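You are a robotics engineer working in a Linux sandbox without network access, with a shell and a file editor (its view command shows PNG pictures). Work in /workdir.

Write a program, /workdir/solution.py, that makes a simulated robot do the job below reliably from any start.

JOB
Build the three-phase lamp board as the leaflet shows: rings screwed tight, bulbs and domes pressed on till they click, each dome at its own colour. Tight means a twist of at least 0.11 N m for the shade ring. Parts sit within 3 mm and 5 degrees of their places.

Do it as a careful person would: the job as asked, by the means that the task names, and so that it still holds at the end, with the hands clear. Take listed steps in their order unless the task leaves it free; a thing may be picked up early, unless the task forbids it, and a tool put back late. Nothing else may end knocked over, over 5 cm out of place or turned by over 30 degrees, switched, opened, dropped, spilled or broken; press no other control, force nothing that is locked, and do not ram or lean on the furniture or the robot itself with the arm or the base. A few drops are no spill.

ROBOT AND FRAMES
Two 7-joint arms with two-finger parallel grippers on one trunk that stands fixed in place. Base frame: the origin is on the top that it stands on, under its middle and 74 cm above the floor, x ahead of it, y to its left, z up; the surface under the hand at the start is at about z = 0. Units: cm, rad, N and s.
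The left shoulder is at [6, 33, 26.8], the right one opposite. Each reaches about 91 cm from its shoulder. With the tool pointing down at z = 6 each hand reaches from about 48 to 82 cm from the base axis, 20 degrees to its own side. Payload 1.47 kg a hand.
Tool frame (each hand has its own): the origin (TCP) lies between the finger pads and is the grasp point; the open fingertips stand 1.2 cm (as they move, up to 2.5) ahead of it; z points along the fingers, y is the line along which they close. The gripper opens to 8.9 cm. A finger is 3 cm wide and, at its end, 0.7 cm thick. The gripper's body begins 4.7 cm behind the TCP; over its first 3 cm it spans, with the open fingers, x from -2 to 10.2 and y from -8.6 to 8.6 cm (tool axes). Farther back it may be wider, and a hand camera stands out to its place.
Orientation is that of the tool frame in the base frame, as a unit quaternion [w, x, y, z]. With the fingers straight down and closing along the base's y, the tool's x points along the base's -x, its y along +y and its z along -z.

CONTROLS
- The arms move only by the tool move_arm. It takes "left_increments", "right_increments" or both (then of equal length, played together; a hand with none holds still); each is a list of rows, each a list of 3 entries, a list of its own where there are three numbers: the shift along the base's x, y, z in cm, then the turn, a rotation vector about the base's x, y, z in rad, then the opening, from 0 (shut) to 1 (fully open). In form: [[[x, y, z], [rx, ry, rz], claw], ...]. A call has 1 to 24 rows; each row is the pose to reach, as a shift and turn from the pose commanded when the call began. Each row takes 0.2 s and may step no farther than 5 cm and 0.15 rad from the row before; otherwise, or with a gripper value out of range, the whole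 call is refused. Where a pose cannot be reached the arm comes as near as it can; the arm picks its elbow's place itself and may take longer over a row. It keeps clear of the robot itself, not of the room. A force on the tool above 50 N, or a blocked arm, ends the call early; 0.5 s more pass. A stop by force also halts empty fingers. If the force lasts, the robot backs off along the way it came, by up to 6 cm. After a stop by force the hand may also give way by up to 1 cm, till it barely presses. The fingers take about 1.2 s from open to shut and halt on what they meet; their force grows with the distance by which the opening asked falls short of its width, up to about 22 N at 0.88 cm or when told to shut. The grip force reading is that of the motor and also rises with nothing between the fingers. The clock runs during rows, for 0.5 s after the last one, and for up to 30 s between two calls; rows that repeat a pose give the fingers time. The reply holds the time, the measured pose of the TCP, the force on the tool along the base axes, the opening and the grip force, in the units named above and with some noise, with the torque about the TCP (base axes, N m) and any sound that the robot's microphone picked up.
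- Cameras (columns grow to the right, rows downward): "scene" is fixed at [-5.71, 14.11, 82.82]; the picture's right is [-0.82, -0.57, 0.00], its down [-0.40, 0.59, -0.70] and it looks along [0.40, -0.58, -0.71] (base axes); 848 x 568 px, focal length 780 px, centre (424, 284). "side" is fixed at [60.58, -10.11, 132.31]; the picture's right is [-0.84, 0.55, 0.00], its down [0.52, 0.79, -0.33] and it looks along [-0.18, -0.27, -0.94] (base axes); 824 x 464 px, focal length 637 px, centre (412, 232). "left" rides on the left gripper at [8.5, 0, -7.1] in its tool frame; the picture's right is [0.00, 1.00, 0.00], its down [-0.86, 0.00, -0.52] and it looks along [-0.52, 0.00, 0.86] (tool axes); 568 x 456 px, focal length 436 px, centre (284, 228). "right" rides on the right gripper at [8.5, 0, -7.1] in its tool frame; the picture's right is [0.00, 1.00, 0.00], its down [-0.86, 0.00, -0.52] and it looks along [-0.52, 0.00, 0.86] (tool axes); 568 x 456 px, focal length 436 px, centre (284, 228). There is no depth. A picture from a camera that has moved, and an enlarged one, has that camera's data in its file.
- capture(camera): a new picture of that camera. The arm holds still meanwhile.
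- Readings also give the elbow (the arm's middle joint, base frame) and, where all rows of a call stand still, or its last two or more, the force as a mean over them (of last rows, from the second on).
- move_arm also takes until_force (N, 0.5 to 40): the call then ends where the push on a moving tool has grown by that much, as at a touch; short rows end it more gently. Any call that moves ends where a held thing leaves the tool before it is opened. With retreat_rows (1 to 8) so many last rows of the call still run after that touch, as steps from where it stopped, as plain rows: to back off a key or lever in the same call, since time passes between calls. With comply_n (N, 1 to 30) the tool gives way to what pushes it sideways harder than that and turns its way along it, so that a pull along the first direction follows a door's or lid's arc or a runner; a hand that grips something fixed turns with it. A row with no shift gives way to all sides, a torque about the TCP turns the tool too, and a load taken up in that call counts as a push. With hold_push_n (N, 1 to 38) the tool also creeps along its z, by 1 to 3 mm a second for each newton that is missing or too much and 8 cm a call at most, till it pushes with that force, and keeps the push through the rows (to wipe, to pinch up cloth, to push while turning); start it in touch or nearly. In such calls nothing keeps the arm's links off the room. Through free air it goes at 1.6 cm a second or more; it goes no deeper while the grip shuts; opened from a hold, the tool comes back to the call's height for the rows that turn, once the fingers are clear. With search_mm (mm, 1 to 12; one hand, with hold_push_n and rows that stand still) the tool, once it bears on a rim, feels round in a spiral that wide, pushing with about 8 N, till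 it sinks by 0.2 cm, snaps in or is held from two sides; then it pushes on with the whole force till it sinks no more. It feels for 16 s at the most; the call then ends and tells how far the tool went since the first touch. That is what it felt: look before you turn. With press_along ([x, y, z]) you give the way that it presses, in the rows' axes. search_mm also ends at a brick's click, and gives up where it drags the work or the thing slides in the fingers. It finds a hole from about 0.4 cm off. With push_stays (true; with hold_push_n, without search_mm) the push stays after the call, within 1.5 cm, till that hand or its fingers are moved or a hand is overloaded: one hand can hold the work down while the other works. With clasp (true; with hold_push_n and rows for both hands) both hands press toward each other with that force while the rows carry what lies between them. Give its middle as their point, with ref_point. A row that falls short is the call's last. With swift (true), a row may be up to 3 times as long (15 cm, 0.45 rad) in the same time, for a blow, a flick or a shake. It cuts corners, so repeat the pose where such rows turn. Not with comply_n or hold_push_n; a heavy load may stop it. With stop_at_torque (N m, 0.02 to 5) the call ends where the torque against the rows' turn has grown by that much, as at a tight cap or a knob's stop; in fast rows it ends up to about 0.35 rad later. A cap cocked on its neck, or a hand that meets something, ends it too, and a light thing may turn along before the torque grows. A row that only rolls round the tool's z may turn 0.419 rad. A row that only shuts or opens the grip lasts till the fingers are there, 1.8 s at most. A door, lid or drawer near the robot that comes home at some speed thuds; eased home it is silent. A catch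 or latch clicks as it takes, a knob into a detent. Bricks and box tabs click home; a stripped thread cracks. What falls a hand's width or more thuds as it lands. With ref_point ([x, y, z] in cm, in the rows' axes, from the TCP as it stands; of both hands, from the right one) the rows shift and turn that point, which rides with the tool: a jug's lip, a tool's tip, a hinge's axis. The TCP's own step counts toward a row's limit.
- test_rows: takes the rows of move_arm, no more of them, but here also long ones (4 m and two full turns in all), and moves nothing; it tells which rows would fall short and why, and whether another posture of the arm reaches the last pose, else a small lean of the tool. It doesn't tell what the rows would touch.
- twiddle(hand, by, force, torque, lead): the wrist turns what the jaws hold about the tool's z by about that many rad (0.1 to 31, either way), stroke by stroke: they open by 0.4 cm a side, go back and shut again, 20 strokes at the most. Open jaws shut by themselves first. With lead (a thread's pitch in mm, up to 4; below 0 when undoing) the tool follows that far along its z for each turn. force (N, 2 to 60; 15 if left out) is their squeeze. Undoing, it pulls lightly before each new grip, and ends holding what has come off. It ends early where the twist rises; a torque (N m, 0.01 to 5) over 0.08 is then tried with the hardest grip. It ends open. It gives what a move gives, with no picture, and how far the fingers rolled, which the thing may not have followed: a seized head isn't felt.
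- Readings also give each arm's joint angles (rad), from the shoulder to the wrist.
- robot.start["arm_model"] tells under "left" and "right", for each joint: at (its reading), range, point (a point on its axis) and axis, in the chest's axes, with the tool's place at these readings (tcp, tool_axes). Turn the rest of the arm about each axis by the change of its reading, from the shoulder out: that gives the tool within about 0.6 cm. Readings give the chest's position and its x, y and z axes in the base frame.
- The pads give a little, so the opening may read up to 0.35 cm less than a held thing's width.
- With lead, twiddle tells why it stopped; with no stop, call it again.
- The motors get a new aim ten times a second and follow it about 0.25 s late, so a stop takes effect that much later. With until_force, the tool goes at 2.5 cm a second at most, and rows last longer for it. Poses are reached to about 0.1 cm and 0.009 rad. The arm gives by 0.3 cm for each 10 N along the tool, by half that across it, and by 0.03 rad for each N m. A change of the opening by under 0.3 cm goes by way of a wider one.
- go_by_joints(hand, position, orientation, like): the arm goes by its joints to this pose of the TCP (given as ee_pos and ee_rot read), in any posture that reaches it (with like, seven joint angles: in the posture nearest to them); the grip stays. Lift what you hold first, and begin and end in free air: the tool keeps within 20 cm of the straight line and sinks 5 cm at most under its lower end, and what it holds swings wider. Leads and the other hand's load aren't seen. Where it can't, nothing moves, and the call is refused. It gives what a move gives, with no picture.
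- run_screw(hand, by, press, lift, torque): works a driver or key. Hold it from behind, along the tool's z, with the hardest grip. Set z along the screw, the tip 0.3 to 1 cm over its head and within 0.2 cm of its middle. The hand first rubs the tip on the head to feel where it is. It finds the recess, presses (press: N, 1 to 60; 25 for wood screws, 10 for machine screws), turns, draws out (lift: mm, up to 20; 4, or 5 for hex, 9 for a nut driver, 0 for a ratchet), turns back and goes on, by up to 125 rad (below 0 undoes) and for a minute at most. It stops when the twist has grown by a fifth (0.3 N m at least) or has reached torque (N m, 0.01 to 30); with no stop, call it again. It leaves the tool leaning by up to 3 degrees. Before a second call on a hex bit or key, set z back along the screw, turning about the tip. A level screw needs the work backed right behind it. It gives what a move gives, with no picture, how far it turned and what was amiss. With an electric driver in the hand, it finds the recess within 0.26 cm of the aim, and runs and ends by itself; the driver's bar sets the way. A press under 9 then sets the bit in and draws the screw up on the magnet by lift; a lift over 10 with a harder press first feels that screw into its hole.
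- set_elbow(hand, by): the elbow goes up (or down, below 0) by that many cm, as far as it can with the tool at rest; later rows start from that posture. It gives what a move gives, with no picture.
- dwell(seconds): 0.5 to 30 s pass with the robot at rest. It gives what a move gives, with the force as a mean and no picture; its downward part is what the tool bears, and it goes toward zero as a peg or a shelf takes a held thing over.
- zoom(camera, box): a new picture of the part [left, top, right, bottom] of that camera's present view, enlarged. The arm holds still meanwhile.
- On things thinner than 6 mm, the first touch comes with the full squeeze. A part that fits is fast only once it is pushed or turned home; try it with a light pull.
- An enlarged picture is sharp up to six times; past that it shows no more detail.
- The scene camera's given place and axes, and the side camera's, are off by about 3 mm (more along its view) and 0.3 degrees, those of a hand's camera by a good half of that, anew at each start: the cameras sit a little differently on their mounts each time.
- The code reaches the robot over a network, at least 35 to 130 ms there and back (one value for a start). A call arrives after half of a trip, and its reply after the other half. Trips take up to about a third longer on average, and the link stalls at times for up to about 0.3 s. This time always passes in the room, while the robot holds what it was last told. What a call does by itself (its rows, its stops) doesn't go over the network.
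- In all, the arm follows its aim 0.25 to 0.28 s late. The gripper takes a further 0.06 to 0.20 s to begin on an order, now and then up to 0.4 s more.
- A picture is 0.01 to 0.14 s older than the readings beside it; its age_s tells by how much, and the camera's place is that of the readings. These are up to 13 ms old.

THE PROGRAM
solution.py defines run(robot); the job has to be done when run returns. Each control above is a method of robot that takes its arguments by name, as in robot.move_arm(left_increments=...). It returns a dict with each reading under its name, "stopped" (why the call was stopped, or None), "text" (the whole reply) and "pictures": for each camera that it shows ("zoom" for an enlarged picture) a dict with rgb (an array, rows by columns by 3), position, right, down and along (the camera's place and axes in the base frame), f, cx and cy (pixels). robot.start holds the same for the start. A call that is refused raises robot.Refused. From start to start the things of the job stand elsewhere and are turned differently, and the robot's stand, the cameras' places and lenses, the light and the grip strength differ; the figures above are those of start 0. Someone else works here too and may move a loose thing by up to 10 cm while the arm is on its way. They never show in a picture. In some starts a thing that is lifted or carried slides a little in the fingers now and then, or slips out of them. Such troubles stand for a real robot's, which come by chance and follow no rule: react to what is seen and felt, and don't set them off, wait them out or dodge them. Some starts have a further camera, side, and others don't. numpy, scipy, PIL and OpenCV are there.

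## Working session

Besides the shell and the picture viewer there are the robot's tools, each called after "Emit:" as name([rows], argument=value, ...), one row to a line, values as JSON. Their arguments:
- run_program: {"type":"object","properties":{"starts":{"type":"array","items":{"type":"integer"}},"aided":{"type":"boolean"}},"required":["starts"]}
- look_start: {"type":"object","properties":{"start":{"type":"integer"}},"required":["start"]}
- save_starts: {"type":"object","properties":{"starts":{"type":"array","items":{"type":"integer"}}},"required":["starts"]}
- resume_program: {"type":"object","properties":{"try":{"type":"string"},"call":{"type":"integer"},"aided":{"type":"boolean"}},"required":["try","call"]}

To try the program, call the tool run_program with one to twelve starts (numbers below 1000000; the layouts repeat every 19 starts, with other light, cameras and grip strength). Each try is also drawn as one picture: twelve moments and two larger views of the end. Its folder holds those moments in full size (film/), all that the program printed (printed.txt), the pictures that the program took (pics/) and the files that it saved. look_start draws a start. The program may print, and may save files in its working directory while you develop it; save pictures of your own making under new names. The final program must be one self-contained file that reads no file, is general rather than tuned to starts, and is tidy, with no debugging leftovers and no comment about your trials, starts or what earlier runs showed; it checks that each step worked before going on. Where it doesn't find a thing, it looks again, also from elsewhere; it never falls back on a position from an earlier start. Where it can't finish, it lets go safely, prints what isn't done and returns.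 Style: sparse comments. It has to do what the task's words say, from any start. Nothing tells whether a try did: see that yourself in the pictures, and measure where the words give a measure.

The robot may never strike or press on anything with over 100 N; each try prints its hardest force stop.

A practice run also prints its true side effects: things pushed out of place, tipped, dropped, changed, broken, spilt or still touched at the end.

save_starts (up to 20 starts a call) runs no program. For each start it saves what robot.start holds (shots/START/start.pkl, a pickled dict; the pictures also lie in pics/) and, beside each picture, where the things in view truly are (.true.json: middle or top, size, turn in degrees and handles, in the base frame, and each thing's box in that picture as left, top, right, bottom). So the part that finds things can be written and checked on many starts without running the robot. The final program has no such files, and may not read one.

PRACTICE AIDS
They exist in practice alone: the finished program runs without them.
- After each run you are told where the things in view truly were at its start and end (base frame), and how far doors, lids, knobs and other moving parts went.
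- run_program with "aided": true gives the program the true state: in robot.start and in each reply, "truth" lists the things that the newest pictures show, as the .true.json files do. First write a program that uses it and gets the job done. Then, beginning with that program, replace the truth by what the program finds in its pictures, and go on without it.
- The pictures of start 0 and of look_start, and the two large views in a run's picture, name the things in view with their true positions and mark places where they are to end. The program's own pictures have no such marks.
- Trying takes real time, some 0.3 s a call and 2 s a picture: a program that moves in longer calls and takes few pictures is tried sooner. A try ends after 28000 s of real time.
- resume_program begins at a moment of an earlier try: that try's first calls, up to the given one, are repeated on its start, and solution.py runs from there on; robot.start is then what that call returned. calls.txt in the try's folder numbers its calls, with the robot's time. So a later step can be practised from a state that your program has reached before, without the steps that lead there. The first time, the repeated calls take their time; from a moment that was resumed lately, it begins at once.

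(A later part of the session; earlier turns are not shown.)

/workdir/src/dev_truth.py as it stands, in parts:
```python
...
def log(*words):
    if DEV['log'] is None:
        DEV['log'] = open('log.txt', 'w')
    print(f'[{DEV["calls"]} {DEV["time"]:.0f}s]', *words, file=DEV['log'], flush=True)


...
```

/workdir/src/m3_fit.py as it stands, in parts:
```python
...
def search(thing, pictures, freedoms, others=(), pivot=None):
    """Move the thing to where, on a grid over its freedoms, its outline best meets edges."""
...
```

View /workdir/v/a.png

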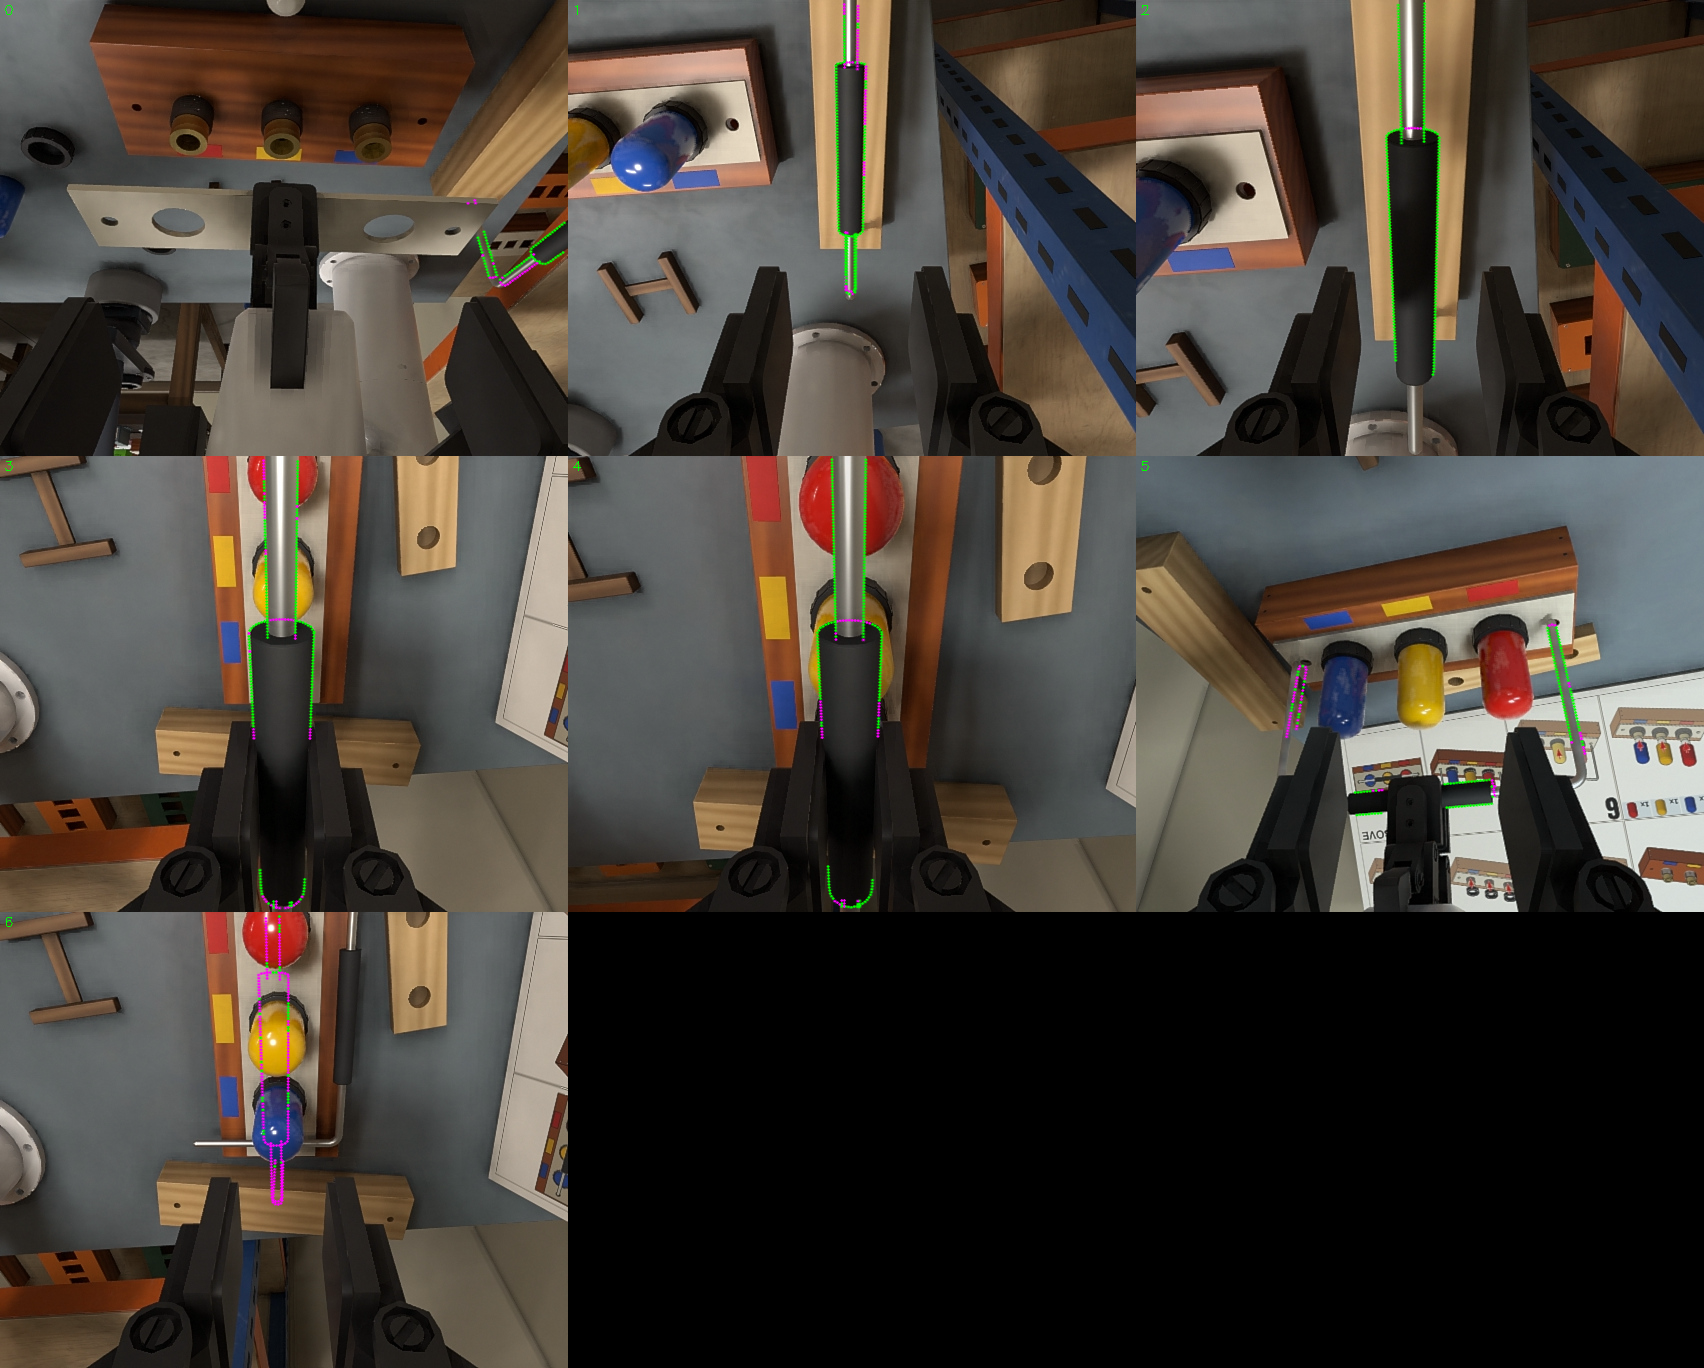

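```bash
cd /workdir && grep -E 'hold |TROUBLE|FAILED|side look|check|left the' runs/025_start3/log.txt | head -48 | cut -c1-200; for s in 8 10 12; do echo $s; grep -E 'hold True|TROUBLE|FAILED|side look|BIGERR|left the' runs/025_start$s/log.txt | cut -c1-200; grep -c 'stopped in row 2' runs/025_start$s/log.txt; done
```

```text
[60 105s]   hold False 0.44 0.46 [-0.01 -0.03  0.18] [ 0.04 -0.01 -0.06] plate [ 35.17 -22.05  13.02] yaw -93.5 tilt 0.2 | err [0.07 0.15 0.22] yaw -94.0 tilt 0
[65 112s]   side look [0.92 0.94 1.   0.03] [ 0.01  0.04  0.1  -0.    0.    0.  ] [-0.84 -0.   -0.54]
[65 112s]   hold True 0.95 0.51 [ 0.18 -0.05  0.39] [ 0.65 -0.37 -0.08] plate [ 35.07 -22.27  12.79] yaw -93.6 tilt 0.8 | err [ 0.07 -0.07 -0.01] yaw -94.0 tilt 0
[68 115s]   hold False 0.94 0.47 [ 0.05  0.06 -0.05] [-0.06  0.39  0.03] plate [ 34.95 -22.12   7.46] yaw -93.5 tilt 0.2 | err [-0.05 -0.12  0.06] yaw -94.0 tilt 1
[74 124s]   check 0.99 0.51 1.0 0.06 [ 0.03 -0.01] plate [ 35.11 -22.01   4.01] yaw -93.7 tilt 0.3 | err [ 0.01 -0.11  0.01] yaw -94.0 tilt 0
[91 143s]   hold False 0.98 0.82 [0.01 0.04 0.02] [-0.01  0.1  -0.01] ring [ 35.37 -16.1   13.19] yaw -93.7 tilt 0.1 | err [-0.03 -0.1  -0.01] yaw 49.0 tilt 0
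[97 148s]   hold False 0.97 0.82 [-0.01 -0.01  0.02] [ 0.    0.05 -0.  ] ring [ 35.41 -15.94   7.29] yaw -93.7 tilt 0.5 | err [ 0.01 -0.03 -0.01] yaw 49.0 tilt 0
[105 159s]   check 0.96 0.89 0.78 0.14 [0.08] ring [ 35.48 -16.08   4.88] yaw -93.8 tilt 0.0 | err [-0.02 -0.08  0.08] yaw 48.0 tilt 0
[157 266s]   check 0.99 0.87 0.88 0.16 [0.07] ring [ 35.46 -16.25   4.47] yaw -93.7 tilt 0.0 | err [-0.04 -0.15  0.07] yaw 35.0 tilt 0
[170 283s]   hold False 0.3 0.85 [-0.   -0.11  0.07] [ 0.05  0.01 -0.  ] ring [ 35.22 -22.15  13.18] yaw -93.5 tilt 0.2 | err [ 0.22  0.04 -0.52] yaw -138.0 tilt 0 BIGERR
[170 283s]   hold True 0.97 0.79 [ 0.18  0.08 -0.44] [ 0.03  0.39 -0.01] ring [ 35.02 -22.33  13.69] yaw -93.5 tilt 0.2 | err [ 0.02 -0.13 -0.01] yaw -138.0 tilt 0
[172 287s]   hold False 0.98 0.79 [-0.02 -0.04 -0.03] [ 0.02 -0.01 -0.  ] ring [ 35.11 -22.21   7.51] yaw -93.5 tilt 0.2 | err [ 0.01 -0.11  0.01] yaw -138.0 tilt 0
[177 295s]   check 0.98 0.88 0.78 0.15 [0.03] ring [ 35.08 -22.24   4.83] yaw -93.7 tilt 0.0 | err [-0.02 -0.14  0.03] yaw -138.0 tilt 0
[230 401s]   check 0.99 0.87 0.85 0.16 [0.06] ring [ 35.11 -22.42   4.46] yaw -94.0 tilt 0.0 | err [ 0.01 -0.12  0.06] yaw -151.0 tilt 0
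[246 420s]   hold False 0.98 0.8 [-0.    0.07  0.02] [-0.01  0.09 -0.  ] ring [ 34.67 -28.43  13.25] yaw -64.1 tilt 0.2 | err [-0.03 -0.03  0.05] yaw 10.0 tilt 0
[252 426s]   hold False 0.97 0.81 [0.   0.   0.02] [-0.01  0.09 -0.  ] ring [ 34.68 -28.35   7.45] yaw -64.1 tilt 0.4 | err [-0.03 -0.05 -0.05] yaw 10.0 tilt 0
[260 440s]   board FAILED [1.   0.82 0.67 0.02] board [ 35.11 -22.45   0.  ] yaw -93.9 tilt 0.0 | err [ 0.11 -0.15 -0.  ] yaw -94.0 tilt 0
[270 456s]   check 0.97 0.88 0.77 0.17 [-0.] ring [ 34.6  -28.34   4.8 ] yaw -94.1 tilt 0.0 | err [ 0.   -0.04 -0.  ] yaw 10.0 tilt 0
[335 580s]   check 0.91 0.87 0.88 0.17 [0.06] ring [ 34.61 -28.74   4.46] yaw -95.2 tilt 0.0 | err [-0.09 -0.14  0.06] yaw -5.0 tilt 0
[349 597s]   hold False 0.8 0.66 [-0.    0.13 -0.  ] [-0.05 -0.02 -0.01] bulb [ 35.61 -16.93  13.19] yaw -20.0 tilt 0.2 | err [-0.1  -0.12 -0.08] yaw 175.0 tilt 0
[355 602s]   hold False 0.91 0.67 [ 0.    0.01 -0.01] [-0.03 -0.01 -0.  ] bulb [ 35.74 -16.73   7.42] yaw -20.2 tilt 0.4 | err [-0.07 -0.15 -0.06] yaw 175.0 tilt 1
[368 620s]   check 0.71 1.0 1.0 0.17 [0.1] bulb [ 35.72 -16.68   5.8 ] yaw -95.2 tilt 0.0 | err [ 0.02 -0.18  0.13] yaw 175.0 tilt 0
[380 635s]   hold False 0.93 0.67 [-0.01  0.13  0.06] [-0.03 -0.04  0.  ] bulb [ 35.11 -22.64  13.17] yaw -80.3 tilt 0.1 | err [ 0.01 -0.04 -0.01] yaw -115.0 tilt 0
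[383 638s]   hold False 0.87 0.55 [-0.01 -0.07 -0.06] [ 0.02 -0.03  0.01] bulb [ 35.21 -22.67   7.53] yaw -80.2 tilt 0.3 | err [-0.08 -0.07 -0.04] yaw -115.0 tilt 0
[392 649s]   check 0.53 1.0 1.0 0.19 [0.09] bulb [ 35.32 -22.88   5.79] yaw -95.1 tilt 0.0 | err [ 0.02 -0.08  0.11] yaw -115.0 tilt 0
[400 660s]   check 0.97 1.0 1.0 0.16 [0.04] bulb [ 35.32 -22.8    5.74] yaw -95.0 tilt 0.0 | err [ 0.02 -0.    0.06] yaw -115.0 tilt 0
[425 692s]   hold False 0.73 0.56 [-0.    0.04  0.02] [-0.05 -0.01 -0.  ] bulb [ 35.   -28.67  13.19] yaw -80.0 tilt 0.1 | err [-0.01 -0.06  0.02] yaw -137.0 tilt 0
[430 697s]   hold False 0.92 0.56 [-0.    0.02 -0.01] [-0.03 -0.   -0.  ] bulb [ 34.71 -28.84   7.35] yaw -80.0 tilt 0.1 | err [ 0.   -0.14 -0.02] yaw -137.0 tilt 0
[439 708s]   check 0.67 1.0 1.0 0.17 [0.07] bulb [ 34.82 -28.95   5.77] yaw -95.1 tilt 0.0 | err [ 0.02 -0.05  0.09] yaw -137.0 tilt 0
[455 730s]   hold False 0.73 0.57 [ 0.03  0.03 -0.07] [-0.04  0.08 -0.  ] reddome [ 35.86 -17.06  13.22] yaw -65.1 tilt 0.1 | err [-0.04  0.04 -0.03] yaw 107.0 tilt 0
[461 735s]   hold False 0.85 0.56 [0.05 0.04 0.  ] [-0.06  0.12 -0.  ] reddome [ 35.9  -17.1   10.93] yaw -65.0 tilt 0.1 | err [ 0.01 -0.1  -0.02] yaw 107.0 tilt 0
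[474 751s]   check 0.89 1.0 1.0 0.13 [0.04] reddome [ 36.05 -17.1    5.74] yaw -95.5 tilt 0.0 | err [-0.05 -0.1  -0.01] yaw 107.0 tilt 0
[488 768s]   hold False 0.77 0.69 [-0.    0.12  0.05] [-0.05  0.01 -0.01] yellowdome [ 35.4  -23.14  13.1 ] yaw -65.6 tilt 0.3 | err [ 0.01  0.06 -0.05] yaw 135.0 tilt 0
[494 773s]   hold False 0.94 0.54 [ 0.03 -0.07 -0.05] [ 0.01  0.06 -0.  ] yellowdome [ 35.71 -23.09  10.74] yaw -65.6 tilt 0.3 | err [-0.08  0.02 -0.01] yaw 135.0 tilt 0
[507 793s]   check 0.96 1.0 0.88 0.14 [0.2] yellowdome [ 35.65 -23.07   5.9 ] yaw -95.3 tilt 0.0 | err [-0.05 -0.07  0.15] yaw 134.0 tilt 0
[527 818s]   hold False 0.84 0.6 [-0.02  0.06 -0.02] [-0.1  -0.04 -0.01] bluedome [ 35.04 -29.04  13.26] yaw -65.2 tilt 0.0 | err [-0.06 -0.14  0.01] yaw -106.0 tilt 0
[531 822s]   hold False 0.87 0.59 [ 0.    0.03 -0.02] [-0.06  0.   -0.  ] bluedome [ 35.1  -29.07  10.9 ] yaw -65.2 tilt 0.6 | err [-0.03 -0.09  0.05] yaw -106.0 tilt 1
[547 845s]   check 0.98 1.0 0.87 0.14 [0.16] bluedome [ 35.1  -28.86   5.86] yaw -95.3 tilt 0.0 | err [ 0.   -0.16  0.11] yaw -107.0 tilt 0
[565 870s]   hold False 0.91 0.32 [-0.03  0.01  0.09] [ 0.01 -0.02  0.08] bow [ 35.63 -22.96  13.07] yaw 84.5 tilt 0.3 | err [ 0.43 -0.04  0.02] yaw 84.0 tilt 4 BIGERR
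[579 889s]   side look [0.96 0.58 1.   0.05] [ 0.12 -0.01  0.04  0.   -0.    0.  ] [ 0.79 -0.29 -0.54]
[579 889s]   hold True 0.86 0.35 [0.03 0.25 0.05] [-1.05 -0.01 -0.15] bow [ 35.85 -22.88   4.87] yaw 85.0 tilt 1.0 | err [ 0.55 -0.03  0.01] yaw 85.0 tilt 4 BIGERR
[590 917s]   check 0.25 0.56 0.0 0.34 [-0.87 -0.93] bow [ 35.65 -22.83   0.6 ] yaw -95.3 tilt 0.2 | err [ 0.84 -0.24  2.05] yaw 85.0 tilt 90 BIGERR
[593 921s]   board FAILED [0.77 0.36 0.38 0.03] board [ 35.65 -22.83   0.  ] yaw -95.3 tilt 0.0 | err [ 0.05 -0.03 -0.  ] yaw -95.0 tilt 0
[596 926s]   board FAILED [0.88 0.66 0.67 0.05] board [ 35.65 -22.83   0.  ] yaw -95.3 tilt 0.0 | err [ 0.05 -0.03 -0.  ] yaw -95.0 tilt 0
[596 926s]   board FAILED [0.88 0.63 0.67 0.05] board [ 35.5 -23.    0. ] yaw -95.8 tilt 0.0 | err [-0.1 -0.2  0. ] yaw -95.0 tilt 0
[596 926s]   check 0.15 0.32 0.58 0.21 [-1.4  -1.47] bow [ 35.88 -21.38   0.06] yaw -95.3 tilt 0.2 | err [1.08 1.2  1.51] yaw 85.0 tilt 90 BIGERR
[596 926s] TROUBLE the bow is not on its seat
[640 980s] TROUBLE no  bow is in sight
8
[419 703s]   confirm [0.01 1.   0.   0.34] [0. 0. 0.] yellowdome [45.04  9.65  0.  ] yaw 0.0 tilt 0.0 | err [ 4.04  7.45 -0.05] yaw 36.0 tilt 0 BIGERR
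[423 708s]   refine FAILED [0.01 1.   0.   0.49] yellowdome [45.04  9.65  0.  ] yaw 0.0 tilt 0.0 | err [ 4.04  7.45 -0.05] yaw 36.0 tilt 0 BIGERR
[503 815s]   side look [0.97 0.58 1.   0.05] [-0.05 -0.02 -0.08  0.    0.    0.  ] [ 0.79 -0.28 -0.55]
[503 815s]   hold True 0.9 0.34 [-0.06  0.07  0.07] [-0.5   0.1   0.11] bow [ 35.26 -21.17   4.84] yaw 88.5 tilt 0.3 | err [ 0.03  0.01 -0.01] yaw 89.0 tilt 0
4
10
[24 43s]   stock stand [ 26.46 -37.71   0.  ] yaw 163.7 tilt 0.0 | err [0.56 0.39 0.  ] yaw -16.0 tilt 0 BIGERR
[324 558s]   check 0.48 0.75 1.0 0.29 [-1.68] bulb [ 36.77 -13.08   4.02] yaw -97.8 tilt 0.0 | err [ 0.07  0.02 -1.66] yaw -81.0 tilt 0 BIGERR
[509 789s]   side look [0.98 0.58 1.   0.05] [ 0.05 -0.03  0.05  0.   -0.    0.  ] [ 0.79 -0.28 -0.54]
[509 789s]   hold True 0.91 0.34 [-0.07  0.13 -0.01] [-0.69 -0.1  -0.14] bow [ 36.12 -19.12   4.9 ] yaw 82.2 tilt 0.9 | err [ 0.03 -0.04 -0.05] yaw 82.0 tilt 1
[517 803s]   check 0.26 0.58 1.0 0.32 [0.52 0.43] bow [ 35.95 -19.16   1.97] yaw -97.7 tilt 0.4 | err [-0.19 -0.08  0.42] yaw 82.0 tilt 2 BIGERR
2
12
[24 40s]   stock stand [ 35.66 -37.02   0.  ] yaw 173.4 tilt 0.0 | err [-0.04  0.48 -0.  ] yaw -7.0 tilt 0 BIGERR
[24 40s]   stock bulb [ 44.02 -27.71   0.4 ] yaw 0.0 tilt 0.0 | err [-0.08 -0.01  0.43] yaw 111.0 tilt 0 BIGERR
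[153 246s]   board FAILED [0.93 0.36 0.67 0.02] board [ 34.45 -18.48   0.  ] yaw -88.0 tilt 0.0 | err [-0.05  0.02 -0.  ] yaw -88.0 tilt 0
[162 254s]   board FAILED [0.91 0.36 0.67 0.02] board [ 34.45 -18.48   0.  ] yaw -88.0 tilt 0.0 | err [-0.05  0.02 -0.  ] yaw -88.0 tilt 0
[325 536s]   refine [0.9  1.   1.   0.05] bulb [ 44.33 -27.65   0.4 ] yaw 0.0 tilt 0.0 | err [0.23 0.05 0.43] yaw 111.0 tilt 0 BIGERR
[327 538s]   confirm [0.68 0.97 1.   0.04] [0.09 0.06 0.  ] bulb [ 44.41 -27.59   0.4 ] yaw 0.0 tilt 0.0 | err [0.31 0.11 0.43] yaw 111.0 tilt 0 BIGERR
[334 547s]   hold False 0.71 0.47 [ 0.    0.01 -0.01] [-0.01  0.    0.  ] bulb [ 34.85 -18.99  13.18] yaw 15.6 tilt 0.3 | err [0.35 0.1  0.41] yaw 112.0 tilt 0 BIGERR
[337 550s]   hold False 0.78 0.56 [-0.01  0.02  0.07] [ 0.04 -0.04  0.  ] bulb [ 34.91 -19.05   7.32] yaw 15.9 tilt 0.5 | err [0.31 0.07 0.34] yaw 112.0 tilt 1 BIGERR
[505 746s]   side look [0.99 0.57 1.   0.05] [ 0.03  0.1   0.04  0.    0.   -0.  ] [ 0.79 -0.28 -0.54]
[505 746s]   hold True 0.9 0.33 [-0.   -0.04  0.01] [0.06 0.08 0.06] bow [ 34.91 -18.73   4.87] yaw 91.1 tilt 0.1 | err [-0.07 -0.03  0.02] yaw 91.0 tilt 0
[514 758s]   check 0.35 0.54 1.0 0.53 [-1.03 -1.01] bow [ 35.01 -18.69   0.48] yaw -88.7 tilt 0.1 | err [ 0.12  0.02 -1.07] yaw 91.0 tilt 2 BIGERR
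1
```

```bash
cd /workdir && cat > st.py <<'EOF'
import sys,re,glob,collections
# per kind: sequence of insert depths
out=collections.defaultdict(list)
for run in sys.argv[1:]:
    kind=None; seq=[]
    for l in open(run+'/log.txt'):
        m=re.search(r"STEP (\w+) \('?(\w*)",l)
        if m:
            if seq: out[kind].append(run.split('start')[1]+':'+'>'.join(seq))
            kind=m.group(2); seq=[]
        m=re.search(r'insert \[ *(\S+) +(\S+) +(\S+?) *\]',l)
        if m: seq.append(f'{float(m.group(3)):.1f}')
        if 'went since' in l or 'gave up' in l: seq.append('S')
    if seq: out[kind].append(run.split('start')[1]+':'+'>'.join(seq))
for k,v in out.items(): print(k,' '.join(v))
EOF
python3 st.py runs/025_*; grep -A3 -E "hold True.* bow" runs/025_start{8,10,12}/log.txt | grep insert | cut -c1-150; grep -B1 -A4 'stroke.*True' runs/025_start10/log.txt | cut -c1-120 | head -24
```

```text
plate 10:1.7>0.5 12:0.3 3:0.1 8:0.5
ring 10:0.9>0.8>S>-0.1 10:0.0 10:-0.1 12:0.0 12:0.9>0.0 12:0.0 3:-0.0 3:0.0 3:0.8>0.8>S>-0.1 8:-0.0 8:0.8>0.8>S>-0.1 8:-0.1
bulb 10:0.0>0.0 10:0.0>0.0 10:1.1>0.1>0.1 12:1.1>0.1>0.1 12:1.6>1.6>S>0.3>0.3 12:-0.1>-0.0 3:1.3>1.3>S>0.0>0.0 3:1.1>0.0>0.0 3:1.1>0.0>0.0 8:-0.0>-0.0 8:1.0>-0.0>-0.0 8:0.0>0.0
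dome 10:0.1>0.1 10:1.4>0.1>0.1 10:1.3>0.1>0.1 12:0.1>0.1 12:0.1>0.1 12:0.1>0.1 3:0.0>0.0 3:4.0>2.0>S>0.0>0.0 3:1.4>1.3>S>0.1>0.1 8:1.3>1.3>S>0.0>0.0 8:0.1>0.1 8:0.1>0.1
bow 10:2.5>2.5>S>-0.0 12:0.0 3:3.0>2.9>S>1.8>1.8>1.7>S>0.9 8:2.9>2.7>S>2.1>2.1>2.0>S>0.2
runs/025_start8/log.txt-[504 817s]     insert [ 0.13 -0.1   2.89] F=[0.0, 0.5, -0.2] Mz=-0.02 w=1.34 z=17.41
runs/025_start8/log.txt-[505 819s]     insert [0.18 0.1  2.67] F=[-0.7, 1.1, 6.9] Mz=-0.01 w=1.34 z=17.19
runs/025_start10/log.txt-[511 792s]     insert [0.18 0.1  2.48] F=[-0.4, -0.2, 0.2] Mz=-0.02 w=1.32 z=16.99
runs/025_start10/log.txt-[512 794s]     insert [0.3  0.08 2.47] F=[-0.2, -1.2, 7.0] Mz=0.0 w=1.32 z=16.98
runs/025_start12/log.txt-[510 754s]     insert [ 0.07 -0.07  0.03] F=[0.2, -0.1, 0.7] Mz=0.0 w=1.36 z=14.6
[122 220s]     stroke 11.4 False F=[0.8, -0.9, 5.7] Mz=0.01 w=3.96 z=7.19
[127 232s]     stroke 12.6 True F=[-0.5, 0.0, 0.6] Mz=-0.05 w=3.96 z=7.22
[131 238s]     snug F=[-3.6, 5.9, 11.5] Mz=0.11 w=3.96 z=7.26
[132 239s]     snug F=[-1.7, 5.7, 10.1] Mz=0.21 w=3.96 z=7.26
[133 240s]     snug F=[-3.9, 4.5, 8.8] Mz=0.23 w=3.96 z=7.25
[134 241s]     snug F=[-2.2, 3.0, 9.1] Mz=0.32 w=3.99 z=7.24
--
[194 353s]     stroke 11.4 False F=[-1.4, 1.9, 6.5] Mz=0.03 w=3.87 z=7.17
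[199 365s]     stroke 12.7 True F=[-1.4, 0.5, -0.1] Mz=-0.08 w=3.93 z=7.1
[205 373s]     snug F=[-1.3, 2.9, 8.6] Mz=0.1 w=3.96 z=7.22
[206 374s]     snug F=[-0.5, 2.2, 7.2] Mz=0.12 w=3.94 z=7.2
[207 375s]     snug F=[0.0, 2.2, 8.4] Mz=-0.01 w=3.94 z=7.16
[208 376s]     snug F=[-0.2, 0.2, 5.9] Mz=0.23 w=3.86 z=7.12
--
[281 499s]     stroke 11.4 False F=[-1.5, 1.9, 5.3] Mz=-0.01 w=3.88 z=7.14
[286 510s]     stroke 12.7 True F=[-0.1, -1.1, -0.3] Mz=-0.1 w=3.99 z=7.27
[291 518s]     snug F=[-2.4, 6.7, 10.2] Mz=0.1 w=3.87 z=7.26
[292 518s]     snug F=[-2.9, 5.1, 9.0] Mz=0.16 w=3.85 z=7.24
[293 520s]     snug F=[-2.3, 3.8, 7.7] Mz=0.24 w=3.88 z=7.24
[294 521s]     snug F=[-0.4, 3.3, 7.6] Mz=0.38 w=3.88 z=7.23
```

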